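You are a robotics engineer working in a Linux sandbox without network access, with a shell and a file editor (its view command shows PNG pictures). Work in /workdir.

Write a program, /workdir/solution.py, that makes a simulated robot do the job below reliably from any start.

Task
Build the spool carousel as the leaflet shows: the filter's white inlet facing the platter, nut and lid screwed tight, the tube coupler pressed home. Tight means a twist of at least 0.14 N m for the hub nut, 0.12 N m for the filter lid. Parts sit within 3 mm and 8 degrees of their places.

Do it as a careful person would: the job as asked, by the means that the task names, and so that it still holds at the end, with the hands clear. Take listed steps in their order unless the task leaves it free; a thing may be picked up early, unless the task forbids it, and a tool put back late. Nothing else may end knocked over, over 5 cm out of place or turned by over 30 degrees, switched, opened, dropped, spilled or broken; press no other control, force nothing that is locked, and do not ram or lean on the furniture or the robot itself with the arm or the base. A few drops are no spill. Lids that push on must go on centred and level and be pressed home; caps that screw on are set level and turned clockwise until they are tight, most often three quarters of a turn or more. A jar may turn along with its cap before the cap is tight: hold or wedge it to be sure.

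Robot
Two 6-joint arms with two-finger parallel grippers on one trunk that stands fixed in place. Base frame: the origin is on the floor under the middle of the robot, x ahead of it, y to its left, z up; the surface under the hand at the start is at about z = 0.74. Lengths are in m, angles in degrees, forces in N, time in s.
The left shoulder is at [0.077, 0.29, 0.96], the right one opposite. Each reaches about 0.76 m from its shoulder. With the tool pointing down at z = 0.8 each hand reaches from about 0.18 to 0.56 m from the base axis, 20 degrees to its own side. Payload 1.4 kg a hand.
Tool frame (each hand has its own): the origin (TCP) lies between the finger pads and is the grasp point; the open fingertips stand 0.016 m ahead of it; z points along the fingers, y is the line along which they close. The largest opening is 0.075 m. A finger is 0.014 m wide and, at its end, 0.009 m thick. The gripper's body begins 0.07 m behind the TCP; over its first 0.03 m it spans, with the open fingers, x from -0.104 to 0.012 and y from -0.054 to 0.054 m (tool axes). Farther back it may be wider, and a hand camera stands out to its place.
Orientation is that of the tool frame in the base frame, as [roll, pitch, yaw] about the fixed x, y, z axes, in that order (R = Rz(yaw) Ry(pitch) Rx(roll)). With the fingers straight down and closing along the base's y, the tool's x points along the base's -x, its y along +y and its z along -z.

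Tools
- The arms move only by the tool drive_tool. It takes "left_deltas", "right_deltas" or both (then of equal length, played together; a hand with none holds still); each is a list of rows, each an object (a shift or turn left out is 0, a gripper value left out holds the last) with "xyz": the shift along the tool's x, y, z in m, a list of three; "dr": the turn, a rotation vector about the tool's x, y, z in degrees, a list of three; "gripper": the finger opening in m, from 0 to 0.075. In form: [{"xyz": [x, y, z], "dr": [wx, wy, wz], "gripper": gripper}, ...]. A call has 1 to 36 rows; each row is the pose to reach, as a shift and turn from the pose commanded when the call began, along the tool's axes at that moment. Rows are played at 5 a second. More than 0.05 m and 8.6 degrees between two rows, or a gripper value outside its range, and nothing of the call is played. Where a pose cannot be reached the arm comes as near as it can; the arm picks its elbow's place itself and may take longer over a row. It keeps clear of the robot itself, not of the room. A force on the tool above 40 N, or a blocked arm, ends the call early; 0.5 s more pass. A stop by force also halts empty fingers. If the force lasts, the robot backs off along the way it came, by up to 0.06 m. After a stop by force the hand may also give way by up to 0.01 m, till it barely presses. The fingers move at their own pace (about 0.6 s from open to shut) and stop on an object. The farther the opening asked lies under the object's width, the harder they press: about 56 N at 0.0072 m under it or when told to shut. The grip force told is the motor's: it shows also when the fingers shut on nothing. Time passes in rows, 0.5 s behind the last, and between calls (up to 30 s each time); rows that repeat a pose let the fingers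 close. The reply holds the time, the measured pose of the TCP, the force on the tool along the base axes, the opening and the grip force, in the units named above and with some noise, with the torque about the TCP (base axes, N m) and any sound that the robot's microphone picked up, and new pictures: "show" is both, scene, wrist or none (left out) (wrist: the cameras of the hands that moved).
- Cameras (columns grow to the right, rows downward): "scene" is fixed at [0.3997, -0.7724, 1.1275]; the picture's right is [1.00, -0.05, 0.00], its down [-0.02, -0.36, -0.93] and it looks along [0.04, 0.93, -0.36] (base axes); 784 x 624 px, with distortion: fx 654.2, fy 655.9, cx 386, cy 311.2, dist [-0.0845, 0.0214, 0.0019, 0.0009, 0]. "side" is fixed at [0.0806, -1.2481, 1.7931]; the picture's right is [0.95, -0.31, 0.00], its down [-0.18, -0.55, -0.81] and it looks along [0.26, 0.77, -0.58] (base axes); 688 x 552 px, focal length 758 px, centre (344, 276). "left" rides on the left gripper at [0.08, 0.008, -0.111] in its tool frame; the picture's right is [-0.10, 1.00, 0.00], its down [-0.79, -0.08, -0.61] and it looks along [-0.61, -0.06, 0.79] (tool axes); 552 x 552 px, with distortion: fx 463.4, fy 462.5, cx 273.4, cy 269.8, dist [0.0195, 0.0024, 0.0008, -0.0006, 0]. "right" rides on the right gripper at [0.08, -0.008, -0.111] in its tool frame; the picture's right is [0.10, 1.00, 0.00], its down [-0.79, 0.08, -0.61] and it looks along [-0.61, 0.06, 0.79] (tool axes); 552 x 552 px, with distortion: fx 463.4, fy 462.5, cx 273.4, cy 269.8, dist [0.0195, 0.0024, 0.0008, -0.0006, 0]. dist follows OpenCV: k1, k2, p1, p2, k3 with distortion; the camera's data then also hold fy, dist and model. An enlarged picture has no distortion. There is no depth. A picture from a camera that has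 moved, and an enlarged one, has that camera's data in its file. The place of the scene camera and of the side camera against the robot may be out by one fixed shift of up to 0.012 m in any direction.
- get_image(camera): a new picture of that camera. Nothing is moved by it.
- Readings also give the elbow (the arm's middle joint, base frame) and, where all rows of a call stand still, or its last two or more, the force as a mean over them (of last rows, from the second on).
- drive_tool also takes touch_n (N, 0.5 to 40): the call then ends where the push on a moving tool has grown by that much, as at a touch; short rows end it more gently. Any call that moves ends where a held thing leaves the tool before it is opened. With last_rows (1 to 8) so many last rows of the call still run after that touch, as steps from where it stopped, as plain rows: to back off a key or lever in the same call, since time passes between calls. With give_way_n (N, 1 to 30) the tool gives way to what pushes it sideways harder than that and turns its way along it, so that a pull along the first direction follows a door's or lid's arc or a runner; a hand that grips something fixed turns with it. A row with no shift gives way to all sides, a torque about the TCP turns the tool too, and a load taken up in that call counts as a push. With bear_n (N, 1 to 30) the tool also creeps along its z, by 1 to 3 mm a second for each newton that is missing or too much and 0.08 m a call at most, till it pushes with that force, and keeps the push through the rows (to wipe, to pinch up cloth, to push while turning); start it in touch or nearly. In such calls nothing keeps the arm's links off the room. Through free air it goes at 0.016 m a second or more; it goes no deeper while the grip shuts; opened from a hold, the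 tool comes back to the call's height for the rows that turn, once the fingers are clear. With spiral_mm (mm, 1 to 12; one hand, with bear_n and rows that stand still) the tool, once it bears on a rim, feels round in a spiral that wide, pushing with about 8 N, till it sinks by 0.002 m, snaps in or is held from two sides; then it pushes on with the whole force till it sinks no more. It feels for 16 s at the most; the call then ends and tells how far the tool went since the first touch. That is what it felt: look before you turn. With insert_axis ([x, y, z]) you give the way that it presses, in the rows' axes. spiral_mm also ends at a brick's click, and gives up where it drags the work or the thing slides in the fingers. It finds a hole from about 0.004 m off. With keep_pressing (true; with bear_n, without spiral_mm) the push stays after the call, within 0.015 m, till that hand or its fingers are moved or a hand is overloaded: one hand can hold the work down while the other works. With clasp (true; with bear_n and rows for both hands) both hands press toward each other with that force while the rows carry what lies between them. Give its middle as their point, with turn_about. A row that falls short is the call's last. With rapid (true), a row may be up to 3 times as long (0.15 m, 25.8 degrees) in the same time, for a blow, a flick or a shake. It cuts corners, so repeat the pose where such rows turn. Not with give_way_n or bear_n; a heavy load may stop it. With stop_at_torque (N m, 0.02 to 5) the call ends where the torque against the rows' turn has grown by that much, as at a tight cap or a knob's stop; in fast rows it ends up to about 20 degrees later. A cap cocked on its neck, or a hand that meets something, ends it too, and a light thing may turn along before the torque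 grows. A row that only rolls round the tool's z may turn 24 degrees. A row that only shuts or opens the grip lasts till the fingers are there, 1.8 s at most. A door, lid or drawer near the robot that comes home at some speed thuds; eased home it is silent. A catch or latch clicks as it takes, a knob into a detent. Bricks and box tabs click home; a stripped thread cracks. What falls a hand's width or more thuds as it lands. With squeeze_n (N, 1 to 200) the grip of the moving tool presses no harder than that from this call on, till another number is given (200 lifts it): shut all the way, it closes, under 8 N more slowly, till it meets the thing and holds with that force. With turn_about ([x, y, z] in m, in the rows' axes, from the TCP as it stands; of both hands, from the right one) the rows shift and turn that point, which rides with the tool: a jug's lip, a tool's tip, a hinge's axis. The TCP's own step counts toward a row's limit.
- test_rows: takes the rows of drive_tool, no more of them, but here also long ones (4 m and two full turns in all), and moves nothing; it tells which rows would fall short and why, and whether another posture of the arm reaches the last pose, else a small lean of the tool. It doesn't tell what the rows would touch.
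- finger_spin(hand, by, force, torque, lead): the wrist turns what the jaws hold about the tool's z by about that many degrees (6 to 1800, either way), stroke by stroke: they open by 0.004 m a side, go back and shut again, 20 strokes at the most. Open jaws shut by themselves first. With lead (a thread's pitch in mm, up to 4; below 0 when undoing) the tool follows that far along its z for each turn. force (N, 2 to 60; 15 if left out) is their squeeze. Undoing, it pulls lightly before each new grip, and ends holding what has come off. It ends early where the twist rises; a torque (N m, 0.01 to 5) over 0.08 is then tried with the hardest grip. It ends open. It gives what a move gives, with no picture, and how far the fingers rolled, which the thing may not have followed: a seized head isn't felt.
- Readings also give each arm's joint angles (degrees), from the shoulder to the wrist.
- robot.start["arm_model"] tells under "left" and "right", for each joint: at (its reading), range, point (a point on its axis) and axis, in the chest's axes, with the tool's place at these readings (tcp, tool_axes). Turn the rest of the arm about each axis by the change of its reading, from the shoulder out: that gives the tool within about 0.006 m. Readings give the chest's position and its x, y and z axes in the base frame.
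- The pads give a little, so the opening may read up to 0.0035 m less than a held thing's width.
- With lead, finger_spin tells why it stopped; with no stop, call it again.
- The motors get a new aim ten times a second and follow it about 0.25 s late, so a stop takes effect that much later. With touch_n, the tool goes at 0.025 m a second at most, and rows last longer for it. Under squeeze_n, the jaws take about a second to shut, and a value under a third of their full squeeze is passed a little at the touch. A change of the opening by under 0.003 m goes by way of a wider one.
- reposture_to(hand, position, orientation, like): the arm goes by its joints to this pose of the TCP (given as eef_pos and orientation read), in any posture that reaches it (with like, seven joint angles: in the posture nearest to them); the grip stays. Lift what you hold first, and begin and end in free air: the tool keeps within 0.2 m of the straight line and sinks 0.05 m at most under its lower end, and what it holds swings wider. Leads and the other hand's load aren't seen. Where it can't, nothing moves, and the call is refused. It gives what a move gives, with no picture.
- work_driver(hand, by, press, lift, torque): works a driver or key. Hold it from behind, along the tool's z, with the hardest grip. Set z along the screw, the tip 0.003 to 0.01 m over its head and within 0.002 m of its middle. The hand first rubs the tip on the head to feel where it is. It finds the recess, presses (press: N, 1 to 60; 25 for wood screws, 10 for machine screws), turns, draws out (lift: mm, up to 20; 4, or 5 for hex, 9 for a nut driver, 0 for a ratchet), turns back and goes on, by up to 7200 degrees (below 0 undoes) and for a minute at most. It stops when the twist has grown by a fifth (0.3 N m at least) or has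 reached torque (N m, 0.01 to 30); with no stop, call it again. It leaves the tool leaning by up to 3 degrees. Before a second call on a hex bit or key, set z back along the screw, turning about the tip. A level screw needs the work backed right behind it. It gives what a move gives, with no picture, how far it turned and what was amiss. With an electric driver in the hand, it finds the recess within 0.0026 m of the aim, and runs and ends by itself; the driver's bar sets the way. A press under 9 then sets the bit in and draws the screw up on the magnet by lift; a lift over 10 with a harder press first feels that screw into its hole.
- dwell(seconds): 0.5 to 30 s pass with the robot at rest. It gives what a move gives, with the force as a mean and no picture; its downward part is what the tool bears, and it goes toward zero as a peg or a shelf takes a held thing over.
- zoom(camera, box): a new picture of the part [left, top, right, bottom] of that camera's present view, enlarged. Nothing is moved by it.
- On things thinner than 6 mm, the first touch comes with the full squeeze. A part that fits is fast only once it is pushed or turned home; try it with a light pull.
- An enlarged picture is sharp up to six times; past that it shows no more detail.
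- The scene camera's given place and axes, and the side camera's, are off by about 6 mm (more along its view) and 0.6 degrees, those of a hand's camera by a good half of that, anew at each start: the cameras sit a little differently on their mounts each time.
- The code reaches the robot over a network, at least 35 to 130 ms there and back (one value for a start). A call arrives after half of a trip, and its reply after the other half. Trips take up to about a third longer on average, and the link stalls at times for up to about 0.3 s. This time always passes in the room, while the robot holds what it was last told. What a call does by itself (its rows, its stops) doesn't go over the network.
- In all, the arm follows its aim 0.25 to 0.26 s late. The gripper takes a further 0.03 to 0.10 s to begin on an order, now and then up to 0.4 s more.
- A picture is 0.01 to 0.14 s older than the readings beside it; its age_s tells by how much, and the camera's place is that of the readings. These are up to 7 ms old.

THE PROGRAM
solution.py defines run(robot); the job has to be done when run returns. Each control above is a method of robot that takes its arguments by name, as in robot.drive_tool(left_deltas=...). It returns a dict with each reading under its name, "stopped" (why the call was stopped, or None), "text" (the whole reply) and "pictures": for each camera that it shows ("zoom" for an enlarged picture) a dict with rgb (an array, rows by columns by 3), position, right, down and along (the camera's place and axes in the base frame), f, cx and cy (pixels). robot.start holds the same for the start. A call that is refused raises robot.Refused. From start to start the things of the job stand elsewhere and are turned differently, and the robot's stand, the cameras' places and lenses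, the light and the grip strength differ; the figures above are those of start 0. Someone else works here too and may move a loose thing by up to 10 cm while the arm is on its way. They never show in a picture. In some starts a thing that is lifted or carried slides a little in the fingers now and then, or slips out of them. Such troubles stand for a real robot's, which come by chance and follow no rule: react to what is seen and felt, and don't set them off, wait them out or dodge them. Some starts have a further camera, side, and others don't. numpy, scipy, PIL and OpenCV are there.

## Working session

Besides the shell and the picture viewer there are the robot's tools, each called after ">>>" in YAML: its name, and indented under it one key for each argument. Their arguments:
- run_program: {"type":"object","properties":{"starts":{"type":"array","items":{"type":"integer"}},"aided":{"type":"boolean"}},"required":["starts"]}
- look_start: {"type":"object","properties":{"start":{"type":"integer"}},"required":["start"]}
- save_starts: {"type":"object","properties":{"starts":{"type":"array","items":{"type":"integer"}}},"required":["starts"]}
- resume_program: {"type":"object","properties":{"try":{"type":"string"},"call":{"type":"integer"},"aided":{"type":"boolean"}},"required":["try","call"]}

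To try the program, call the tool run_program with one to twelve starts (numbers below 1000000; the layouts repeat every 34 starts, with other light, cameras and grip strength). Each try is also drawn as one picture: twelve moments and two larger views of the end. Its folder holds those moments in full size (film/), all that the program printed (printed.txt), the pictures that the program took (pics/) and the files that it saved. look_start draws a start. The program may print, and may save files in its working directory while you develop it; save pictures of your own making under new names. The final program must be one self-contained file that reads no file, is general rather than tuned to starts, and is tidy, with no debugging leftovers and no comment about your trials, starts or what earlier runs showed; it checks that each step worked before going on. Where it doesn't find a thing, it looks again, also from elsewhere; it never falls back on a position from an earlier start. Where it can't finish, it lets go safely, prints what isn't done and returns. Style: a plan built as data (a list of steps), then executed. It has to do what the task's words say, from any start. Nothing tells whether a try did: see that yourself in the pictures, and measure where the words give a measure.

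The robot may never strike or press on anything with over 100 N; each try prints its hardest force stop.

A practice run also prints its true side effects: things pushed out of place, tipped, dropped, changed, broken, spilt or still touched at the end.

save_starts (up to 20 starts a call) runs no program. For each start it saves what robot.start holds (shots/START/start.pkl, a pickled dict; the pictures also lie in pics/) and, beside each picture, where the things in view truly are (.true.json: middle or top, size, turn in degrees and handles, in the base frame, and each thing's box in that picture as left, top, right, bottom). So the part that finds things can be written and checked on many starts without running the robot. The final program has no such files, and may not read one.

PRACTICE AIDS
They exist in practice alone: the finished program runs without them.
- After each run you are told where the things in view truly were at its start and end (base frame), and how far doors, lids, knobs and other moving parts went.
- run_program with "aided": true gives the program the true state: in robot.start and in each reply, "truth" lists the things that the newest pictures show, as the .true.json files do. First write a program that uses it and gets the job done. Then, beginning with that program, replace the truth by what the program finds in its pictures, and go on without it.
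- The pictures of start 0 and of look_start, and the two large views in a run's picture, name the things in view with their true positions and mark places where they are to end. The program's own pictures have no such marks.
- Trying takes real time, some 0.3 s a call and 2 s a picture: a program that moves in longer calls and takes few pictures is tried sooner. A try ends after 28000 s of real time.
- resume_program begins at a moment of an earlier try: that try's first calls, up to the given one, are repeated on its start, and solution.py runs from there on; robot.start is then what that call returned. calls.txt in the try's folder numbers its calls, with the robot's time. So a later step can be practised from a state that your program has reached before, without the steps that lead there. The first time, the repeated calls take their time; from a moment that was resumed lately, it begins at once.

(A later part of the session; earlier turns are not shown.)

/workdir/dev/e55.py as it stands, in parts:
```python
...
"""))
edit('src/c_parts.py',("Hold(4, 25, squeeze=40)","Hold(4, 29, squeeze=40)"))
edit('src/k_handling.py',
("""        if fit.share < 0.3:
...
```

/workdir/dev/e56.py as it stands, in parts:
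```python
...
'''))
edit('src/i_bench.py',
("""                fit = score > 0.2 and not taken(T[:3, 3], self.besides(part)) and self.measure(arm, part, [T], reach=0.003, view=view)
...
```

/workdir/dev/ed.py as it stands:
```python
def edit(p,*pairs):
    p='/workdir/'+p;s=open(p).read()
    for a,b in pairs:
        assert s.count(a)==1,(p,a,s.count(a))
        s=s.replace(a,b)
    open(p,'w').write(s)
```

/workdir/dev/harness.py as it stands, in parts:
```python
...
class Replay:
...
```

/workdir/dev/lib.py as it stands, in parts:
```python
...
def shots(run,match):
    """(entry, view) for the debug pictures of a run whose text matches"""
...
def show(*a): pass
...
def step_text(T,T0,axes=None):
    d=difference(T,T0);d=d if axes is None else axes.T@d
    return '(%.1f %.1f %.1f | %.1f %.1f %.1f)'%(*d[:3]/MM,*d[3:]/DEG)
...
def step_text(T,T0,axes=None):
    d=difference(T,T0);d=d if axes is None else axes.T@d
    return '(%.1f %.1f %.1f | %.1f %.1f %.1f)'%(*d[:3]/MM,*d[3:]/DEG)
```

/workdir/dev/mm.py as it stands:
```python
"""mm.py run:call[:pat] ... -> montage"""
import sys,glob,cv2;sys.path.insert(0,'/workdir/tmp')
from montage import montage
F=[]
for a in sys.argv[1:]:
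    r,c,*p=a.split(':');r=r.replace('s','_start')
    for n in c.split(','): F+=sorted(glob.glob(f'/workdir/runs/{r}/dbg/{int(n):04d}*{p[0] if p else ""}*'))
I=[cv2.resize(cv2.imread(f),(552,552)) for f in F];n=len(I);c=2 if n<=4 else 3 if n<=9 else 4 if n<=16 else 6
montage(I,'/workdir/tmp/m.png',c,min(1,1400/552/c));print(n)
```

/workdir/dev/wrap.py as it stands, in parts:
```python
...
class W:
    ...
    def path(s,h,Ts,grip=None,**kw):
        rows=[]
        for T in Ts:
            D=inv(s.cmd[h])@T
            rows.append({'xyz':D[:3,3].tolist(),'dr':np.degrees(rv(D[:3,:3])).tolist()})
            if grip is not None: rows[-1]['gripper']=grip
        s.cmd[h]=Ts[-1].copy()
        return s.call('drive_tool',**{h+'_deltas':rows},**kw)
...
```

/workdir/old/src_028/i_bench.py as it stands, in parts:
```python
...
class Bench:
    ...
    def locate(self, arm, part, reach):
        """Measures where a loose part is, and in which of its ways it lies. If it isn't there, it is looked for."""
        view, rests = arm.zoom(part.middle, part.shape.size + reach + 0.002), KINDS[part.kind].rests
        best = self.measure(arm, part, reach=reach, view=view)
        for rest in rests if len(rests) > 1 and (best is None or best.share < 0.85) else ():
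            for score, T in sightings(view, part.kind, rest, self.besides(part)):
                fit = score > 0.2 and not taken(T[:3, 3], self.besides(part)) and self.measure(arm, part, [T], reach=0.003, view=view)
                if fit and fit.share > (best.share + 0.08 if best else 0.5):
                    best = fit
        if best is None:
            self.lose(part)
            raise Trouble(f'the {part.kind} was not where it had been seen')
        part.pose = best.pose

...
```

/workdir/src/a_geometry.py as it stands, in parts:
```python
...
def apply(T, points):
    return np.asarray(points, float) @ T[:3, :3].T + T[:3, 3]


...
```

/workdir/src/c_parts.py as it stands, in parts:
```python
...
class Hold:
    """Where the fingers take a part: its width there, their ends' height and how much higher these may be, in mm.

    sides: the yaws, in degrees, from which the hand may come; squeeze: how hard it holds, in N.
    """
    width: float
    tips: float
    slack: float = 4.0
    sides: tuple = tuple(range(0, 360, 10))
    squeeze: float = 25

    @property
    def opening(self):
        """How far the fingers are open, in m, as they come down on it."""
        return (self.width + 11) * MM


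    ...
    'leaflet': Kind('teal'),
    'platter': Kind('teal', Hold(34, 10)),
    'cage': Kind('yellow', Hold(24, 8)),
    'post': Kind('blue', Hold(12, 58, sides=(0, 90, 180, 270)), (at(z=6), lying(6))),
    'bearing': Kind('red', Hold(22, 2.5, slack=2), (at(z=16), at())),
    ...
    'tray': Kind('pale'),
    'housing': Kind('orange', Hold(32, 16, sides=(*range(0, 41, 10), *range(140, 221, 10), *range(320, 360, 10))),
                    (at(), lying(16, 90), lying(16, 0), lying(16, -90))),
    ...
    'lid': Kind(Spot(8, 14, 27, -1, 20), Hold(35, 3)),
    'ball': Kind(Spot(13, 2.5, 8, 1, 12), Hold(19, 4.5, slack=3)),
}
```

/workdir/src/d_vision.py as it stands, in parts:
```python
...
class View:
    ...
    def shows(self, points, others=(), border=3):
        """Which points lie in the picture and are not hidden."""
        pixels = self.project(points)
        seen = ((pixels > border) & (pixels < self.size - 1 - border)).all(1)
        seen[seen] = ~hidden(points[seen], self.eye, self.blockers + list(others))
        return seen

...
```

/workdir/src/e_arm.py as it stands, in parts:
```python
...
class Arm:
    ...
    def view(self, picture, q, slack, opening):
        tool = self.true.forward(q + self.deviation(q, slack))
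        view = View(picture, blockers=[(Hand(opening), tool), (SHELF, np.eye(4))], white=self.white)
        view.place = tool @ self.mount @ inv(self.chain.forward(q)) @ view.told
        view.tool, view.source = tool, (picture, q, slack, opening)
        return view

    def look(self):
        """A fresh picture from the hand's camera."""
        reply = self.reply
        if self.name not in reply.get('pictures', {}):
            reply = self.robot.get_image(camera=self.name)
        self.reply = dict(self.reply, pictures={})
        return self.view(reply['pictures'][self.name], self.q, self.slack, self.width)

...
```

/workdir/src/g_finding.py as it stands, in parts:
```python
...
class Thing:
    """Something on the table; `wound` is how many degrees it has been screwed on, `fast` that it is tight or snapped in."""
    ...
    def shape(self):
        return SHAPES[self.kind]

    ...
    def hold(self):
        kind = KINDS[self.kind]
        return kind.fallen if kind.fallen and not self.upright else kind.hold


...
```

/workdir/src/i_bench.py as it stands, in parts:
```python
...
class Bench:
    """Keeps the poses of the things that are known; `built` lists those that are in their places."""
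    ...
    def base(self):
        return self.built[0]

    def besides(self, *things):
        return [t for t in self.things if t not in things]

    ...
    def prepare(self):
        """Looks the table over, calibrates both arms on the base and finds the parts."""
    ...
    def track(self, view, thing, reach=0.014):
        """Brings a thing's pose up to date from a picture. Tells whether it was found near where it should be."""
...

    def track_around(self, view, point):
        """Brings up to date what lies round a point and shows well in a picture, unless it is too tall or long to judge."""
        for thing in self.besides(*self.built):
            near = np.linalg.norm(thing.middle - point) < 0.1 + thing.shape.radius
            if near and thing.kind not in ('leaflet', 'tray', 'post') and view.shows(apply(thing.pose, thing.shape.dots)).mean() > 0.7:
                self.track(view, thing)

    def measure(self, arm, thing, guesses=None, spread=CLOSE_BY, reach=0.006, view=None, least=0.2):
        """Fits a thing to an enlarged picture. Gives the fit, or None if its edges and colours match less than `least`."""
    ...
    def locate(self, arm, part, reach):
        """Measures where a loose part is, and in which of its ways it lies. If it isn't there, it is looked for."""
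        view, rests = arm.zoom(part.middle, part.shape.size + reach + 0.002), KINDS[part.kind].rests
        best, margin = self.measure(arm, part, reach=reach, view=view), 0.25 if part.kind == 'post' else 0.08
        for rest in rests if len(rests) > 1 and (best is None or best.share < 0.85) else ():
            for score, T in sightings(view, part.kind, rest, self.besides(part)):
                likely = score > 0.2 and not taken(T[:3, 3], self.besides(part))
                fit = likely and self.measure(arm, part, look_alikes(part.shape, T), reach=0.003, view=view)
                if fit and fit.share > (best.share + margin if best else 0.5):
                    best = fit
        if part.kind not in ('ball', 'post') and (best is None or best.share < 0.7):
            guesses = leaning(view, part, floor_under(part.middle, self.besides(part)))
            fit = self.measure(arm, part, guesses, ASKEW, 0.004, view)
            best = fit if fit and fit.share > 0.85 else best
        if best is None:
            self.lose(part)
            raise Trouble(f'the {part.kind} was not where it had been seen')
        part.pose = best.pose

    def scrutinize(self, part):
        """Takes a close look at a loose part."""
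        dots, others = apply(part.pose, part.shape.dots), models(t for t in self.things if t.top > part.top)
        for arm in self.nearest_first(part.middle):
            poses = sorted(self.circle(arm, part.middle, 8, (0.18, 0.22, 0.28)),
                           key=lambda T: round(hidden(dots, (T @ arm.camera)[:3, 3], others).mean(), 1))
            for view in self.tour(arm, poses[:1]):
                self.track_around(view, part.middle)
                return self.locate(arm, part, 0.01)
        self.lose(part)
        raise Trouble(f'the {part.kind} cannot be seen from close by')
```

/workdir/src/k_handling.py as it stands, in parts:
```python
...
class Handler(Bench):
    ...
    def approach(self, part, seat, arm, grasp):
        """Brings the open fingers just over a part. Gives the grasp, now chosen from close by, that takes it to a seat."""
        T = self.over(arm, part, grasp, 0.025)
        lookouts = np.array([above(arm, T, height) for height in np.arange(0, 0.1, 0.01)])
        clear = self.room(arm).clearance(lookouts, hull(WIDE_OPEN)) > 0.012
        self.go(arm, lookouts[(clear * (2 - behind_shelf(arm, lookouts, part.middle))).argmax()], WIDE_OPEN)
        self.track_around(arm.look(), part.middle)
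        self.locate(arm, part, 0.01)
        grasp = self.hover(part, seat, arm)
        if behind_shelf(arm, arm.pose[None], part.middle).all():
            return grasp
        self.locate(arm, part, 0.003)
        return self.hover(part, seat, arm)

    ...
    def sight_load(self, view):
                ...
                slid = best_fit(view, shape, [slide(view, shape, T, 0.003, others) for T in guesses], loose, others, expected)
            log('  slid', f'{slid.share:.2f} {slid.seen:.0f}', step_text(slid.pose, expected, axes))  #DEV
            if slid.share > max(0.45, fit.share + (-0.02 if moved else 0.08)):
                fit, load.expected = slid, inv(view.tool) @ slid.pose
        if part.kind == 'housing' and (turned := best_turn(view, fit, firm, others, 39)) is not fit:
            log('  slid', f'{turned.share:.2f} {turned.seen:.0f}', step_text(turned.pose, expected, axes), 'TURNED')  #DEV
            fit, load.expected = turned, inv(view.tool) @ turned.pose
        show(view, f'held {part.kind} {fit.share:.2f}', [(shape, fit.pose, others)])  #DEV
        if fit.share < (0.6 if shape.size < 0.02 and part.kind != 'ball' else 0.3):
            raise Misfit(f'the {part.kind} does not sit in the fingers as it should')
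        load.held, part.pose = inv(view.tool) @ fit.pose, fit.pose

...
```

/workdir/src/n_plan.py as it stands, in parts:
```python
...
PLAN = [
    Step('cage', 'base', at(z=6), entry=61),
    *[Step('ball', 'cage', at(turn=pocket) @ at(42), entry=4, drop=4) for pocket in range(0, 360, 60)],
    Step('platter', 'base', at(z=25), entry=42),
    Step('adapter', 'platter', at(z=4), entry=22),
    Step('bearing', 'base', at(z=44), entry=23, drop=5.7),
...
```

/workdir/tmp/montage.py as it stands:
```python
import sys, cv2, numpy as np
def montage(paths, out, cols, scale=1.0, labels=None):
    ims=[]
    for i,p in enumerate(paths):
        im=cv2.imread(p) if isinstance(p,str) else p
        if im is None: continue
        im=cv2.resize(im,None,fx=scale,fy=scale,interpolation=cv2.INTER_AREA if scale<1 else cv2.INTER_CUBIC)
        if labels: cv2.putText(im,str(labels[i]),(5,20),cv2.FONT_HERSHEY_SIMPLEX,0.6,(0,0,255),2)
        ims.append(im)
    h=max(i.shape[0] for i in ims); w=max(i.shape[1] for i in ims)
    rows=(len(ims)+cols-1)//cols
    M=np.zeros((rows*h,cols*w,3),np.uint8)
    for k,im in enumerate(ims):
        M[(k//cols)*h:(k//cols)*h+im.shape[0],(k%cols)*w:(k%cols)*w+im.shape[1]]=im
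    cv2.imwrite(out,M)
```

View /workdir/tmp/m.png

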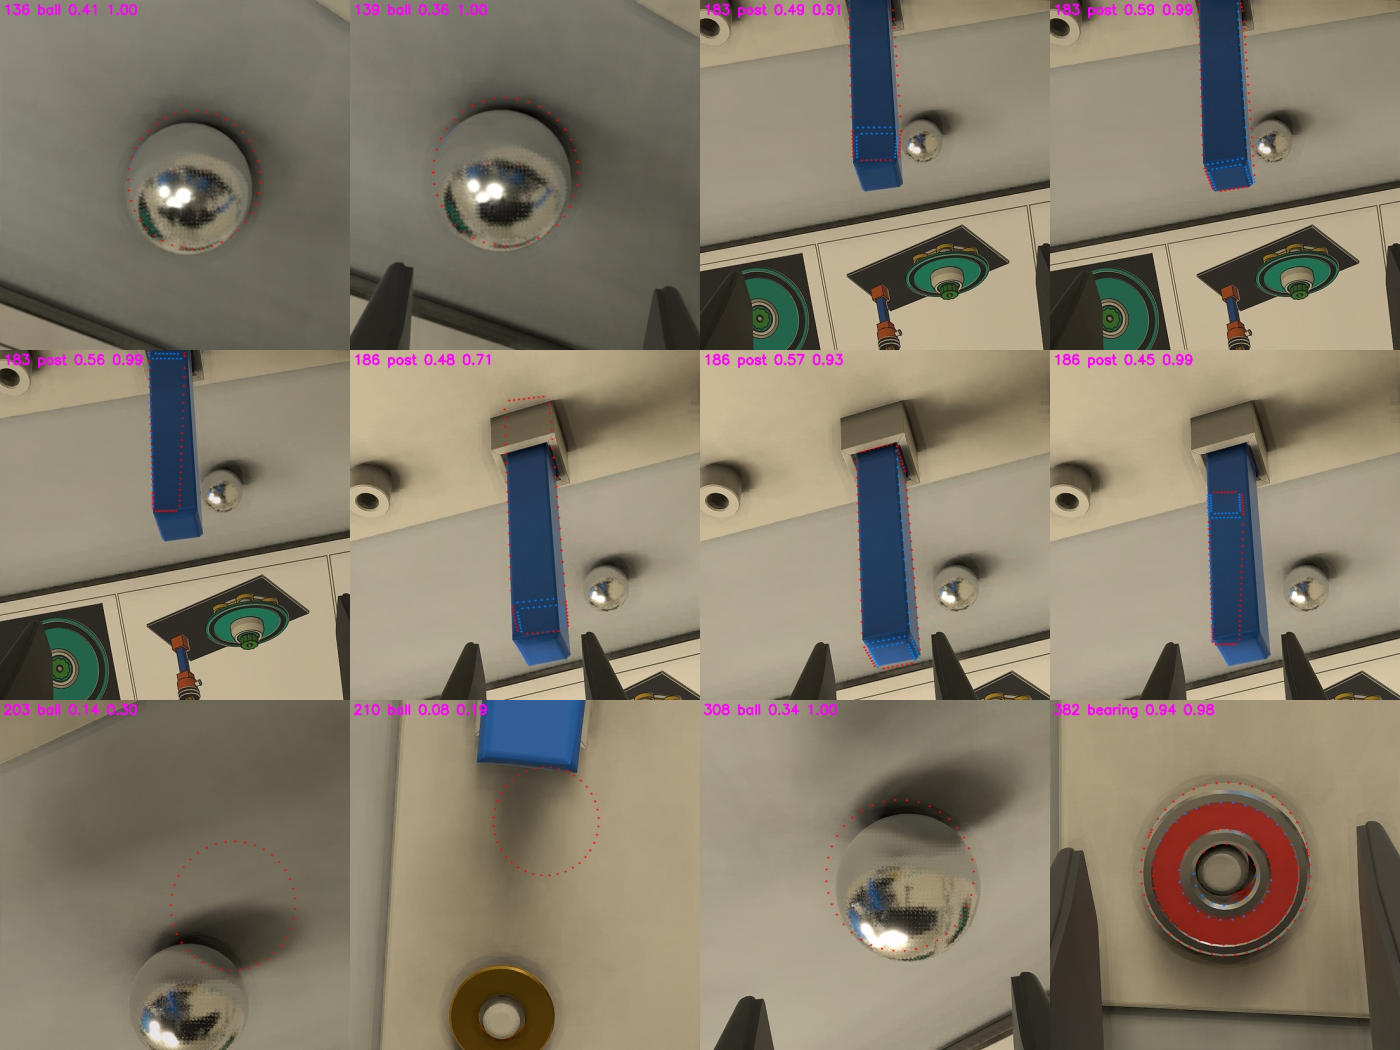

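```bash
cd /workdir; grep -n "track_around" src/*.py; cat > dev/e58.py <<'E'
from ed import edit
edit('src/c_parts.py',
('''    sides: the yaws, in degrees, from which the hand may come; squeeze: how hard it holds, in N.
''','''    sides: the yaws, in degrees, from which the hand may come; squeeze: how hard it holds, in N;
    shown: the least share of its edges that a picture of it in the fingers must show.
'''),
("""    squeeze: float = 25
""","""    squeeze: float = 25
    shown: float = 0.6
"""),
("Hold(34, 10)","Hold(34, 10, shown=0.3)"),("Hold(24, 8)","Hold(24, 8, shown=0.3)"),
("sides=(0, 90, 180, 270))","sides=(0, 90, 180, 270), shown=0.3)"),
("*range(320, 360, 10))),","*range(320, 360, 10)), shown=0.3),"),
("Hold(19, 4.5, slack=3)","Hold(19, 4.5, slack=3, shown=0)"))
edit('src/k_handling.py',
("""(0.6 if shape.size < 0.02 and part.kind != 'ball' else 0.3)""","load.hold.shown"),
("self.track_around(arm.look(), part.middle)","self.track_around(arm.look(), part)"))
edit('src/i_bench.py',
('''    def track_around(self, view, point):
        """Brings up to date what lies round a point and shows well in a picture, unless it is too tall or long to judge."""
        for thing in self.besides(*self.built):
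            near = np.linalg.norm(thing.middle - point) < 0.1 + thing.shape.radius
            if near and thing.kind not in ('leaflet', 'tray', 'post') and view.shows(apply(thing.pose, thing.shape.dots)).mean() > 0.7:
                self.track(view, thing)
''','''    def track_around(self, view, part):
        """Brings up to date a part and its neighbours, if they show well in a picture and are not too tall or long to judge."""
        for thing in self.besides(*self.built):
            near = np.linalg.norm(thing.middle - part.middle) < 0.1 + thing.shape.radius
            if near and thing.kind not in ('leaflet', 'tray', 'post') and view.shows(apply(thing.pose, thing.shape.dots)).mean() > 0.7:
                if not self.track(view, thing) and thing is part:
                    self.track(view, thing, 0.03)
'''),
("self.track_around(view, part.middle)","self.track_around(view, part)"),
("""        best, margin = self.measure(arm, part, reach=reach, view=view), 0.25 if part.kind == 'post' else 0.08
        for rest in rests if len(rests) > 1 and (best is None or best.share < 0.85) else ():
""","""        best = self.measure(arm, part, reach=reach, view=view)
        for rest in rests if len(rests) > 1 and (best is None or best.share < 0.85) else ():
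            margin = 0.25 if part.kind == 'post' and (rest[2, 2] > 0.9) != part.upright else 0.06
"""))
E
PYTHONPATH=dev python3 dev/e58.py; cd dev; export OMP_NUM_THREADS=1; cat > an58.py <<'E'
from lib import *
class A:
    def zoom(s,*a): return s.v
b=Bench.__new__(Bench);b.built=[];b.lose=lambda p:None
_log=log
def log(*a): pass
for d in sorted(glob.glob('/workdir/runs/03[134]_start*')):
  run=os.path.basename(d);seen=set()
  for e,v in shots(run,'^post'):
    if e['n'] in seen or float(e['text'].split()[1])>.85 or e['T'][2,3]>.75: seen.add(e['n']);continue
    seen.add(e['n']);a=A();a.v=v
    part=Thing('post',e['T']);b.things=[part];t=time.time()
    try:b.locate(a,part,.01);print(run,e['n'],e['text'],step_text(part.pose,e['T']),'%.1fs'%(time.time()-t))
    except Trouble as x: print(run,e['n'],x)
E
timeout 550 python3 an58.py 2>&1 | tail -50
```

```text
src/i_bench.py:229:    def track_around(self, view, point):
src/i_bench.py:283:                self.track_around(view, part.middle)
src/k_handling.py:95:        self.track_around(arm.look(), part.middle)
  measure post 0.73 0.95 95 (-0.0 0.0 0.3 | -0.2 0.3 -89.9)
034_start46 443 post 0.75 0.95 (0.0 -0.0 -0.1 | 0.0 0.0 -0.0) 1.5s
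  measure post 0.54 0.95 95 (-0.0 -0.0 -0.0 | -0.0 0.0 -0.0)
  measure post 0.53 0.85 95 (-0.1 -0.0 -0.7 | 0.3 0.3 179.9)
034_start46 459 post 0.61 0.95 (-0.0 -0.0 -0.0 | -0.0 0.0 -0.0) 1.4s
  measure post 0.11 0.00 98 (0.0 -0.0 0.0 | 0.1 0.0 0.3)
  measure post 0.70 0.80 37 (4.4 45.4 12.0 | 11.3 -91.7 -37.5)
  measure post 0.29 0.92 100 (5.1 -104.7 -0.3 | -27.5 -49.4 55.5)
034_start47 518 post 0.10 0.00 (4.4 45.4 12.0 | 11.3 -91.7 -37.5) 1.7s
  measure post 0.77 0.96 91 (0.3 -0.1 -0.5 | 0.0 0.3 0.4)
  measure post 0.71 0.96 91 (-0.1 0.1 0.1 | 0.0 -0.0 -0.2)
  measure post 0.30 0.99 96 (84.2 -13.5 0.8 | -46.8 -78.7 36.4)
034_start47 523 post 0.73 0.96 (0.3 -0.1 -0.5 | 0.0 0.3 0.4) 1.5s
  measure post 0.58 0.95 95 (-0.0 -0.0 0.0 | -0.0 0.0 -0.0)
  measure post 0.58 0.95 95 (0.1 0.3 2.5 | -0.5 -0.8 178.5)
034_start47 541 post 0.67 0.95 (-0.0 -0.0 0.0 | -0.0 0.0 -0.0) 1.1s
  measure post 0.51 0.98 69 (12.4 -3.0 -0.1 | -0.2 0.0 -0.0)
  measure post 0.58 0.99 77 (12.2 -1.4 0.1 | 0.1 -0.0 103.6)
  measure post 0.42 0.98 85 (118.3 -15.3 0.2 | 122.9 -20.9 -124.4)
034_start49 183 post 0.49 0.91 (12.2 -1.4 0.1 | 0.1 -0.0 103.6) 1.7s
  measure post 0.62 0.90 91 (16.2 -4.3 0.3 | 0.1 -0.1 10.4)
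  measure post 0.59 0.93 91 (16.1 -4.3 -0.8 | -0.0 -0.5 10.1)
  measure post 0.46 0.99 96 (116.1 -38.6 -0.5 | -119.9 32.3 124.1)
034_start49 186 post 0.48 0.71 (16.2 -4.3 0.3 | 0.1 -0.1 10.4) 1.3s
  measure post 0.60 0.92 91 (0.2 -0.1 -0.3 | 0.0 0.1 0.1)
  measure post 0.69 0.95 91 (0.8 -0.2 -0.9 | -0.7 -0.7 90.0)
  measure post 0.26 0.98 96 (100.0 -25.3 -0.4 | -121.7 13.6 122.2)
034_start49 625 post 0.60 0.92 (0.8 -0.2 -0.9 | -0.7 -0.7 90.0) 1.5s
  measure post 0.60 0.81 91 (7.6 -0.4 0.1 | -0.0 -0.1 -1.6)
  measure post 0.60 0.85 91 (8.0 -0.5 0.3 | 1.5 -1.6 88.2)
  measure post 0.57 0.98 96 (94.8 -2.9 0.2 | -123.8 1.3 128.7)
034_start49 655 post 0.81 0.95 (7.6 -0.4 0.1 | -0.0 -0.1 -1.6) 1.3s
  measure post 0.57 0.95 95 (-3.5 -1.5 -0.3 | 0.1 -0.1 29.7)
  measure post 0.64 0.95 95 (-3.1 -0.9 -0.3 | 0.1 -1.1 119.5)
034_start50 443 post 0.40 0.86 (-3.1 -0.9 -0.3 | 0.1 -1.1 119.5) 1.1s
  measure post 0.53 0.92 95 (0.5 -0.2 -0.3 | -0.1 -0.2 14.4)
  measure post 0.42 0.93 95 (0.2 -0.4 -0.2 | -0.1 -0.1 7.7)
  measure post 0.38 0.82 98 (50.5 -46.0 0.2 | -103.5 47.5 109.8)
034_start50 446 post 0.59 0.95 (0.5 -0.2 -0.3 | -0.1 -0.2 14.4) 1.4s
  measure post 0.51 0.91 95 (-0.1 0.0 -0.1 | 0.0 0.1 -0.0)
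  measure post 0.47 0.95 95 (-0.0 0.1 0.1 | -0.2 -0.5 89.9)
034_start50 464 post 0.56 0.91 (-0.1 0.0 -0.1 | 0.0 0.1 -0.0) 1.1s
  measure post 0.81 0.96 95 (0.2 0.0 -0.4 | 0.0 0.1 0.1)
  measure post 0.81 0.95 95 (-0.4 0.1 0.0 | 0.1 0.3 -0.1)
  measure post 0.30 0.84 87 (69.2 -3.9 0.7 | -70.9 -66.6 66.6)
034_start75 517 post 0.81 0.96 (0.2 0.0 -0.4 | 0.0 0.1 0.1) 1.5s
  measure post 0.69 0.79 91 (0.0 0.3 -0.1 | -0.1 -0.1 -0.1)
  measure post 0.72 0.79 91 (0.0 -0.3 1.1 | -1.1 -0.1 -0.3)
  measure post 0.42 0.84 96 (5.1 -82.1 1.6 | -75.7 61.3 67.6)
034_start75 542 post 0.82 0.92 (0.0 0.3 -0.1 | -0.1 -0.1 -0.1) 1.5s
```

```bash
cd /workdir; awk '/^\[(51[0-9]|52[0-9])\]/' runs/034_start47/log.txt | cut -c1-140; export OMP_NUM_THREADS=1; python3 dev/mm.py 034s47:518,521,523:post 034s50:443,446:post
```

```text
[510]   turn 2194 at -34 [ 1.11  0.04 -3.99] [1.5 1.6 9.4] [0.   0.08 0.49] 
[511]   turn 2194 at -34 [ 1.58  0.5  -3.26] [ 0.2 -1.7  1.8] [ 0.1  -0.02  0.43] 
[513]   base 0.88 133 (0.9 0.1 0.4 | 0.1 0.0 -0.2) z 0.1
[514]   measure nut 0.91 0.99 45 (0.4 1.2 -1.1 | -0.4 -0.2 -4.4)
[514] STEP post t 979.8
[518]   measure post 0.10 0.00 98 (-2.4 -18.5 0.2 | 16.6 7.3 14.2)
[518]   measure post 0.59 0.86 27 (3.3 21.8 10.2 | 14.3 -89.1 -12.0)
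[518]   measure post 0.49 0.99 100 (4.8 -106.6 9.1 | 0.0 0.1 74.6)
[518] post left 1.55 at 569 119 831 yaw -269 pitch -20 
[520]   measure post 0.20 0.05 95 (1.2 -15.2 0.0 | 0.1 -0.5 -1.4)
[520]   measure post 0.58 0.90 84 (0.6 -24.1 -10.3 | -0.0 -0.5 83.4)
[520]   grasp 3.06 at 566 91 821 yaw -5 pitch 20
[523]   measure post 0.73 0.96 91 (-1.3 -0.1 -0.8 | -0.4 -0.3 5.1)
[523]   measure post 0.70 0.96 91 (-1.4 -0.1 -0.6 | -0.3 -0.3 4.9)
[523]   measure post 0.40 0.99 72 (81.0 -18.6 -0.1 | -89.6 -45.4 76.2)
[523]   grasp 1.67 at 568 95 820 yaw -270 pitch -20
[525]   down [-0.89 -0.51 -0.92] q3 51
[526]   shut 10.8 21.1 [-0.7  -0.5  -0.68]
[527]   put 0.27 at 379 166 863 yaw -97 pitch -20
[529]   held 0.63 70 (-2.8 -1.2 -0.9 | -0.3 0.7 -1.6)
[529]   slid 0.77 71 (-1.6 -1.3 1.2 | -0.4 -0.3 -0.0)
[529]   base 0.68 166 (-0.3 -0.4 -0.0 | -0.1 0.1 -0.2) z 0.1
[529]   close 0.72 350 (0.1 -0.1 0.0 | -0.0 0.1 0.1)
11
```

View /workdir/tmp/m.png

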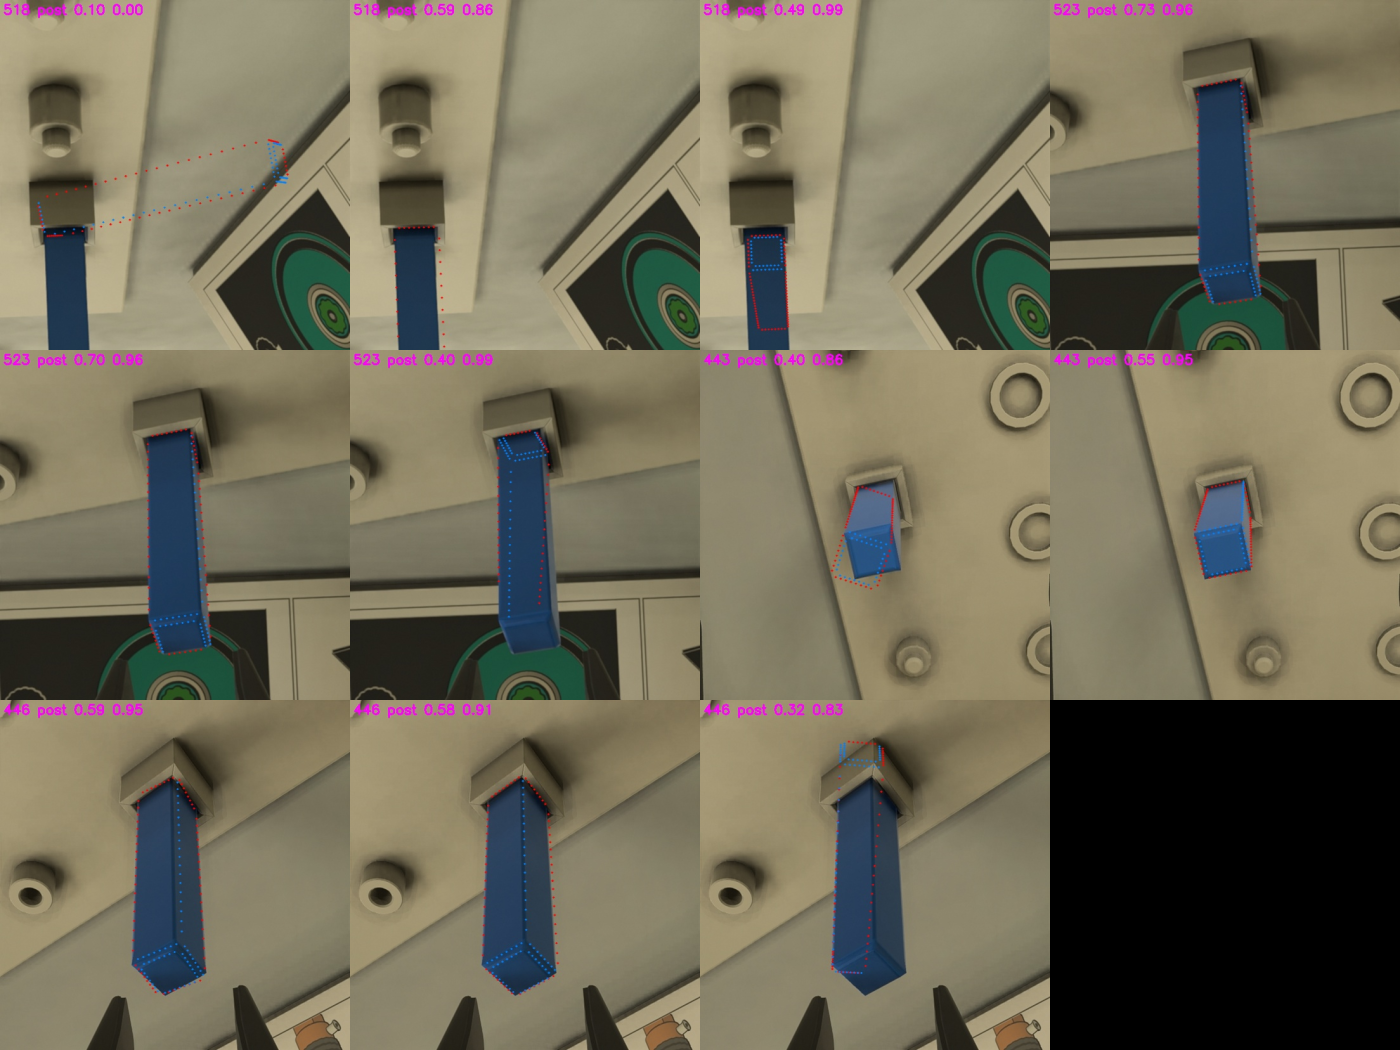

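```bash
cd /workdir; for d in runs/02[89]_start* runs/03[0134]_start*; do echo "$(basename $d | sed s/_start/s/) $(grep -m1 'found post' $d/log.txt | cut -d' ' -f4-) | $(grep -m1 'found tray' $d/log.txt | cut -d' ' -f4-)"; done; cat dev/det1.py | head -40; grep -n "found" runs/034_start47/log.txt
```

```text
028s15 0.27 [592.68  74.66 746.  ]  | 0.54 [564.62  76.29 740.  ] 
028s16 0.58 [506.25  97.85 746.  ]  | 0.58 [480.76  98.72 740.  ] 
028s17 0.37 [566.85 -12.46 746.  ]  | 0.55 [541.06 -12.51 740.  ] 
028s18 0.55 [631.02  99.71 746.  ]  | 0.52 [605.35  98.67 740.  ] 
028s19 0.63 [584.33  40.58 746.  ]  | 0.4 [548.71  33.23 740.  ] 
028s20 0.53 [628.74 106.62 746.  ]  | 0.51 [603.72 105.46 740.  ] 
028s21 0.56 [591.16 -48.78 746.  ]  | 0.5 [563.69 -47.5  740.  ] 
028s22 0.44 [630.79  82.33 746.  ]  | 0.48 [599.31  77.1  740.  ] 
029s23 0.6 [618.84 141.04 746.  ]  | 0.49 [585.83 145.65 740.  ] 
029s24 0.6 [499.81  75.07 746.  ]  | 0.5 [470.66  65.88 740.  ] 
029s25 0.56 [527.57 135.83 746.  ]  | 0.59 [501.96 139.13 740.  ] 
029s26 0.52 [527.33  94.96 746.  ]  | 0.55 [505.04  96.13 740.  ] 
029s27 0.58 [459.32 -15.25 746.  ]  | 0.49 [432.57 -14.65 740.  ] 
029s28 0.42 [568.71  48.69 746.  ]  | 0.49 [530.11  45.56 740.  ] 
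029s29 0.69 [588.72 152.81 746.  ]  | 0.47 [555.82 152.63 740.  ] 
029s30 0.64 [591.68 144.66 746.  ]  | 0.51 [556.94 145.42 740.  ] 
030s1 0.51 [559.44  77.99 746.  ]  | 0.54 [536.24  78.12 740.  ] 
030s2 0.58 [560.77  22.87 746.  ]  | 0.51 [535.29  24.74 740.  ] 
030s24 0.59 [496.41  66.02 746.  ]  | 0.52 [471.73  64.76 740.  ] 
030s27 0.57 [458.79 -15.19 746.  ]  | 0.51 [433.28 -15.87 740.  ] 
030s30 0.53 [578.48 142.46 746.  ]  | 0.52 [552.04 145.65 740.  ] 
030s31 0.62 [530.19  15.91 746.  ]  | 0.53 [498.1   14.57 740.  ] 
030s32  | 
030s33 0.67 [601.9  147.39 746.  ]  | 0.48 [563.32 144.41 740.  ] 
031s36 0.51 [556.21  25.67 746.  ]  | 0.53 [530.18  27.31 740.  ] 
031s42 0.62 [612.26 142.41 746.  ]  | 0.46 [572.97 141.22 740.  ] 
031s48 0.52 [560.31  90.71 746.  ]  | 0.52 [535.08  89.64 740.  ] 
031s51 0.53 [565.6  -10.81 746.  ]  | 0.53 [541.47 -10.7  740.  ] 
031s53 0.37 [571.18  36.47 746.  ]  | 0.53 [544.38  35.15 740.  ] 
031s58 0.47 [501.63  63.87 746.  ]  | 0.52 [478.32  62.48 740.  ] 
031s61 0.56 [459.7 -11.5 746. ]  | 0.5 [434.42 -10.31 740.  ] 
031s66 0.55 [515.11  80.26 746.  ]  | 0.59 [489.31  80.65 740.  ] 
033s100 0.54 [515.21  79.54 746.  ]  | 0.57 [492.13  80.62 740.  ] 
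033s134 0.54 [514.26  80.97 746.  ]  | 0.59 [487.98  81.28 740.  ] 
033s37 0.69 [550.27 145.17 746.  ]  | 0.54 [519.61 148.26 740.  ] 
033s38 0.54 [583.67 165.4  746.  ]  | 0.58 [557.01 161.38 740.  ] 
033s39 0.69 [585.28 141.73 746.  ]  | 0.54 [548.26 141.13 740.  ] 
033s40 0.56 [514.17  79.73 746.  ]  | 0.51 [487.46  80.35 740.  ] 
033s41 0.62 [511.99  50.72 746.  ]  | 0.46 [481.6   46.59 740.  ] 
033s68 0.27 [563.82  44.46 746.  ]  | 0.52 [537.31  43.73 740.  ] 
034s43 0.54 [522.09 -11.52 746.  ]  | 0.5 [496.13 -12.73 740.  ] 
034s44 0.57 [512.39  82.59 746.  ]  | 0.59 [485.65  83.45 740.  ] 
034s45 0.52 [561.14  14.72 746.  ]  | 0.57 [535.15  17.64 740.  ] 
034s46 0.59 [526.7  -18.09 746.  ]  | 0.5 [491.42 -15.48 740.  ] 
034s47 0.41 [585.35  96.99 746.  ] lying | 0.4 [544.07  91.36 740.  ] 
034s49 0.29 [584.7   73.76 746.  ]  | 0.56 [557.03  75.12 740.  ] 
034s50 0.52 [511.77  94.28 746.  ]  | 0.55 [485.75  93.53 740.  ] 
034s75 0.62 [511.27  52.04 746.  ]  | 0.44 [481.23  45.53 740.  ] 
from lib import *
import sys
def stock(run,verbose=True):
    out,A,V=load_run(run);tr=truth(run,out['base']);S=[v for i,v in V.items() if i<22];things=[Thing('base',out['base'])];txt=[run];t0=time.time()
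    for k in KINDS:
        t=time.time();F=search(S,k,things);n=6 if k=='ball' else 1;s=[]
        keep=[]
        for sc,T in F:
            if any(np.linalg.norm(apply(T,SHAPES[k].middle)-apply(U,SHAPES[k].middle))<.015 for _,U in keep): continue
            keep.append((sc,T))
        for j,(sc,T) in enumerate(keep[:n+1]):
            m=apply(T,SHAPES[k].middle);d=[np.linalg.norm((apply(U,SHAPES[k].middle)-m)[:2])/MM for nm,U,_ in tr if nm==k]
            s.append(('|' if j==n else '')+'%.2f'%sc+('L' if T[2,2]<.9 else '')+('(%.0f)'%min(d) if d and j<n and min(d)>4 else ''))
            if j<n: things.append(Thing(k,T))
        txt.append(k[:4]+' '+' '.join(s)+(' [%.0fs]'%(time.time()-t) if time.time()-t>2.5 else '')+';')
    wall=find_wall(S);cl=find_clutter(S,things)
    print(' '.join(txt),'wall %.3f'%wall,'t %.0f'%(time.time()-t0),flush=True)
    im=mosaic(S);px=lambda p:(int((.62-p[1])*1000),int((.8-p[0])*1000))
    for t in things:
        for b in footprints(t.shape,t.pose): drawbox(im,b,px,(0,0,255))
    for b in cl: drawbox(im,b,px,(255,0,0));cv2.putText(im,'%d'%((b[6]-TABLE)*1000),px(b),0,.6,(0,0,0),2)
    cv2.line(im,px((0,wall)),px((1,wall)),(255,0,255),1)
    cv2.imwrite(f'/workdir/tmp/det_{run}.png',im)
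def drawbox(im,b,px,c):
    cx,cy,a,l,w,r,top=b
    if l==0: cv2.circle(im,px((cx,cy)),int(r*1000),c,1,cv2.LINE_AA);return
    P=apply(pose(rot(UP*a),[cx,cy,0]),[[l+r,w+r,0],[-l-r,w+r,0],[-l-r,-w-r,0],[l+r,-w-r,0]]);cv2.polylines(im,[np.array([px(p) for p in P])],True,c,1,cv2.LINE_AA)
if __name__=='__main__':
    for run in sys.argv[1:]: stock(run)
9:[41] found leaflet 0.44 [655.2   73.06 740.  ] 
10:[41] found platter 0.77 [501.46 395.18 740.  ] 
11:[41] found cage 0.7 [344.29 404.39 740.  ] 
12:[41] found post 0.41 [585.35  96.99 746.  ] lying
13:[41] found bearing 0.69 [570.36 205.01 756.  ] 
14:[41] found washer 0.63 [570.25 149.62 756.  ] 
15:[41] found tray 0.4 [544.07  91.36 740.  ] 
16:[41] found housing 0.6 [ 410.37 -114.09  740.  ] 
17:[41] found nut 0.68 [435.74 -59.38 740.  ] 
18:[41] found felt 0.7 [280.31 -94.66 740.  ] 
19:[41] found coupler 0.38 [ 289.68 -300.02  740.  ] 
20:[41] found adapter 0.66 [337.63 -95.46 740.  ] 
21:[41] found lid 0.76 [ 513.77 -143.59  740.  ] 
22:[41] found ball 0.98 [517.69 201.12 746.  ] 
23:[41] found ball 0.98 [517.32 109.98 746.  ] 
24:[41] found ball 0.98 [ 572.93 -238.08  740.  ] 
25:[41] found ball 0.98 [ 595.09 -103.53  740.  ] 
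26:[41] found ball 0.97 [399.77 234.8  740.  ] 
27:[41] found ball 0.95 [ 369.09 -189.63  740.  ] 
241:[251] found adapter 0.6 [ 336.64 -150.09  740.  ] 
```

```bash
cd /workdir/dev; export OMP_NUM_THREADS=1; cat > an59.py <<'E'
"""replays prepare() up to the stock taking and keeps the views"""
from lib import *
import lib
def log(*a): pass
class Stop(BaseException): pass
def grab(self,views):
    V=[(a.name,v.source) for v in views for a in self.arms if np.allclose(a.view(*v.source).place,v.place)]
    for a in self.arms: a.robot=None;a.reply=None
    pickle.dump(({a.name:(a.mount,a.white,a.errors) for a in self.arms},V,self.base.pose),open(f'/workdir/tmp/sv_{run}.pkl','wb'));raise Stop
Bench.take_stock=grab
for run in sys.argv[1:]:
    t=time.time()
    try: Bench(Replay(run),PLAN).prepare()
    except Stop: print(run,'ok %.0f'%(time.time()-t),flush=True)
    except End as e: print(run,e)
E
(python3 an59.py 034_start47 034_start49 033_start68 033_start39 034_start43 & python3 an59.py 031_start53 034_start75 033_start41 031_start42 034_start46; wait)
```

```text
right calibration [0.5 0.5 0.7 1.  1.  1.  0.6 0.7] [0.89 0.85 0.88 0.86 0.9  0.87 0.91 0.88]
  agree []
left calibration [0.7 0.6 0.5 0.4 1.  0.8 0.6 0.8] [0.89 0.91 0.93 0.89 0.93 0.88 0.91 0.96]
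  agree ['(-3.9 3.5 0.0 | 0.0 0.0 0.9)']
  reconciled [365.86  14.84 740.  ] 75.82382533806198 [np.float64(0.68), np.float64(0.68), np.float64(0.75), np.float64(0.75)]
shelf [array([[167.58, 168.39, 169.39, 170.58, 172.13, 174.19, 176.25],
       [863.63, 866.6 , 868.93, 870.56, 871.49, 871.86, 871.86]]), array([[167.38, 168.  , 168.79, 169.54, 170.07, 170.14, 170.06],
       [864.87, 867.83, 870.18, 871.82, 872.73, 873.09, 873.15]])]
031_start53 ok 24
right calibration [0.4 0.5 1.1 0.7 0.9 0.6 0.5 1. ] [0.91 0.94 0.94 0.92 0.94 0.94 0.92 0.93]
  agree []
left calibration [0.5 0.8 0.3 1.1 1.3 0.4 0.9 0.9] [0.75 0.82 0.8  0.75 0.75 0.82 0.77 0.92]
  agree ['(-18.3 -1.8 0.0 | 0.0 0.0 -0.3)']
  reconciled [369.43  83.62 740.  ] 83.10994924541488 [np.float64(0.77), np.float64(0.77), np.float64(0.72), np.float64(0.72)]
shelf [array([[175.82, 175.32, 174.93, 174.51, 174.17, 174.46, 175.62],
       [861.1 , 864.9 , 867.89, 869.98, 871.16, 871.67, 871.81]]), array([[163.89, 164.3 , 165.16, 166.48, 168.09, 168.81, 167.52],
       [866.32, 868.68, 870.48, 871.69, 872.35, 872.71, 873.05]])]
034_start47 ok 42
right calibration [0.5 0.9 0.7 1.  0.8 0.3 1.2 0.8] [0.9  0.88 0.85 0.87 0.86 0.8  0.86 0.85]
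  agree []
left calibration [0.5 1.  0.6 1.  0.8 0.8 1.1 0.6] [0.89 0.87 0.91 0.92 0.9  0.91 0.91 0.92]
  agree ['(-13.3 -4.6 -0.0 | 0.0 -0.0 -0.5)']
  reconciled [301.2   27.97 740.  ] -82.30861323710285 [np.float64(0.79), np.float64(0.79), np.float64(0.78), np.float64(0.78)]
shelf [array([[171.89, 170.66, 169.17, 167.07, 164.27, 162.27, 163.25],
       [864.78, 866.45, 867.66, 868.35, 868.61, 868.79, 869.24]]), array([[160.14, 159.84, 159.73, 159.88, 160.44, 161.57, 162.64],
       [864.51, 867.25, 869.18, 870.39, 871.06, 871.61, 872.38]])]
034_start75 ok 28
right calibration [0.7 0.7 0.8 1.1 1.1 0.4 0.5 0.6] [0.93 0.92 0.93 0.91 0.94 0.94 0.91 0.94]
  agree []
left calibration [0.6 0.8 0.4 0.9 1.  0.5 0.8 0.8] [0.89 0.9  0.89 0.92 0.91 0.94 0.91 0.92]
  agree ['(-13.4 -3.0 0.0 | 0.0 0.0 -0.5)']
  reconciled [302.22  28.06 740.  ] -82.28780997244661 [np.float64(0.71), np.float64(0.71), np.float64(0.74), np.float64(0.74)]
shelf [array([[174.2 , 173.09, 171.62, 169.5 , 166.52, 163.94, 164.05],
       [865.3 , 866.61, 867.55, 868.15, 868.49, 868.81, 869.28]]), array([[161.38, 160.6 , 160.07, 159.77, 159.88, 160.63, 161.47],
       [865.88, 868.17, 869.89, 871.01, 871.66, 872.18, 872.87]])]
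033_start41 ok 23
right calibration [0.5 0.3 0.8 0.5 0.3 0.3 0.4 0.5] [0.92 0.92 0.88 0.9  0.9  0.84 0.85 0.9 ]
  agree []
left calibration [1.  1.1 0.7 0.8 3.4 0.7 0.4 0.3] [0.95 0.89 0.88 0.92 0.91 0.93 0.93 0.93]
  agree ['(-17.3 -2.3 0.0 | 0.0 -0.0 0.3)']
  reconciled [408.21  88.79 740.  ] -90.98110533286362 [np.float64(1.06), np.float64(1.06), np.float64(0.45), np.float64(0.45)]
shelf [array([[173.97, 172.09, 169.84, 166.73, 162.74, 160.19, 162.19],
       [863.51, 865.2 , 866.45, 867.12, 867.21, 866.97, 866.72]]), array([[157.25, 157.4 , 157.45, 157.38, 157.3 , 157.85, 159.4 ],
       [865.76, 867.48, 868.92, 870.07, 870.92, 871.43, 871.6 ]])]
034_start49 ok 34
right calibration [0.6 0.5 0.6 0.9 0.4 0.5 1.4 0.9] [0.93 0.94 0.91 0.9  0.91 0.93 0.96 0.93]
  agree []
left calibration [1.3 0.9 0.7 0.7 0.6 0.8 0.7 0.5] [0.87 0.8  0.89 0.81 0.77 0.88 0.84 0.86]
  agree ['(6.0 -1.9 -0.0 | 0.0 -0.0 0.5)']
  reconciled [361.63  30.05 740.  ] -101.90547153520531 [np.float64(0.78), np.float64(0.78), np.float64(0.74), np.float64(0.74)]
shelf [array([[165.83, 165.98, 166.26, 166.48, 166.5 , 166.33, 166.31],
       [867.44, 869.55, 871.16, 872.18, 872.69, 872.91, 873.1 ]]), array([[165.31, 165.84, 166.39, 166.95, 167.72, 169.4 , 172.09],
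       [869.35, 870.58, 871.25, 871.39, 871.18, 870.98, 871.12]])]
033_start68 ok 37
right calibration [0.3 0.6 0.7 0.4 0.6 0.3 0.5 0.5] [0.92 0.94 0.94 0.95 0.9  0.88 0.91 0.9 ]
  agree []
left calibration [0.6 0.6 0.7 0.7 0.3 0.7 0.4] [0.76 0.79 0.84 0.77 0.84 0.82 0.82]
  agree ['(-0.3 6.7 -0.0 | -0.0 -0.0 0.3)']
  reconciled [369.   158.01 740.  ] -109.81788398266032 [np.float64(0.55), np.float64(0.55), np.float64(0.49), np.float64(0.49)]
shelf [array([[176.32, 176.7 , 177.23, 177.68, 177.43, 175.24, 171.62],
       [870.87, 872.55, 873.82, 874.61, 874.95, 875.05, 875.11]]), array([[170.54, 171.65, 173.12, 175.08, 177.49, 179.4 , 179.45],
       [865.02, 867.65, 869.87, 871.62, 872.88, 873.71, 874.28]])]
031_start42 ok 57
right calibration [0.2 0.5 0.4 0.5 0.4 0.1 0.4 0.8] [0.92 0.91 0.89 0.92 0.87 0.91 0.93 0.85]
  agree []
left calibration [0.5 0.6 0.4 0.5 0.6 1.  0.6 0.6] [0.89 0.92 0.91 0.94 0.91 0.93 0.91 0.95]
  agree ['(-1.0 -2.2 0.0 | -0.0 0.0 -0.1)']
  reconciled [368.17 111.83 740.  ] 102.03105864388095 [np.float64(0.6), np.float64(0.6), np.float64(0.41), np.float64(0.41)]
shelf [array([[170.4 , 170.29, 170.45, 170.88, 171.67, 172.56, 172.78],
       [867.  , 869.07, 870.7 , 871.82, 872.45, 872.73, 872.89]]), array([[169.63, 169.81, 170.16, 170.74, 171.56, 172.25, 172.13],
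       [865.57, 868.53, 870.93, 872.75, 873.98, 874.7 , 875.  ]])]
033_start39 ok 26
right calibration [0.2 0.9 1.2 0.7 0.6 1.6 0.4 0.5] [0.95 0.94 0.93 0.93 0.95 0.94 0.95 0.93]
  agree []
left calibration [0.4 0.5 0.4 0.3 1.  1.3 0.6 0.9] [0.9  0.89 0.93 0.88 0.91 0.92 0.91 0.88]
  agree ['(-13.1 1.1 0.0 | 0.0 -0.0 -0.4)']
  reconciled [334.4  -19.39 740.  ] -91.37592582057356 [np.float64(0.67), np.float64(0.67), np.float64(0.77), np.float64(0.77)]
shelf [array([[175.7 , 175.59, 175.63, 175.85, 176.26, 176.64, 176.47],
       [867.84, 869.66, 870.7 , 871.1 , 871.11, 871.28, 872.09]]), array([[168.8 , 169.28, 170.04, 171.13, 172.21, 171.96, 169.59],
       [866.  , 868.54, 870.56, 872.06, 873.06, 873.64, 873.93]])]
034_start43 ok 21
right calibration [0.5 0.8 0.8 0.5 1.1 0.6 0.9 0.9] [0.87 0.91 0.84 0.86 0.91 0.9  0.87 0.83]
  agree []
left calibration [0.4 0.9 0.4 1.  0.7 1.6 0.5 0.6] [0.86 0.83 0.94 0.76 0.85 0.88 0.89 0.85]
  agree ['(-1.0 -4.0 0.0 | -0.0 0.0 -0.0)']
  reconciled [277.71   5.45 740.  ] -89.90628854838634 [np.float64(0.76), np.float64(0.77), np.float64(0.77), np.float64(0.77)]
shelf [array([[164.63, 164.68, 164.57, 164.32, 164.08, 164.67, 166.54],
       [863.98, 866.07, 867.78, 869.19, 870.36, 871.36, 872.26]]), array([[166.3 , 164.36, 162.4 , 159.9 , 156.91, 155.05, 156.33],
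       [864.16, 866.71, 868.79, 870.1 , 870.59, 870.55, 870.35]])]
034_start46 ok 37
```

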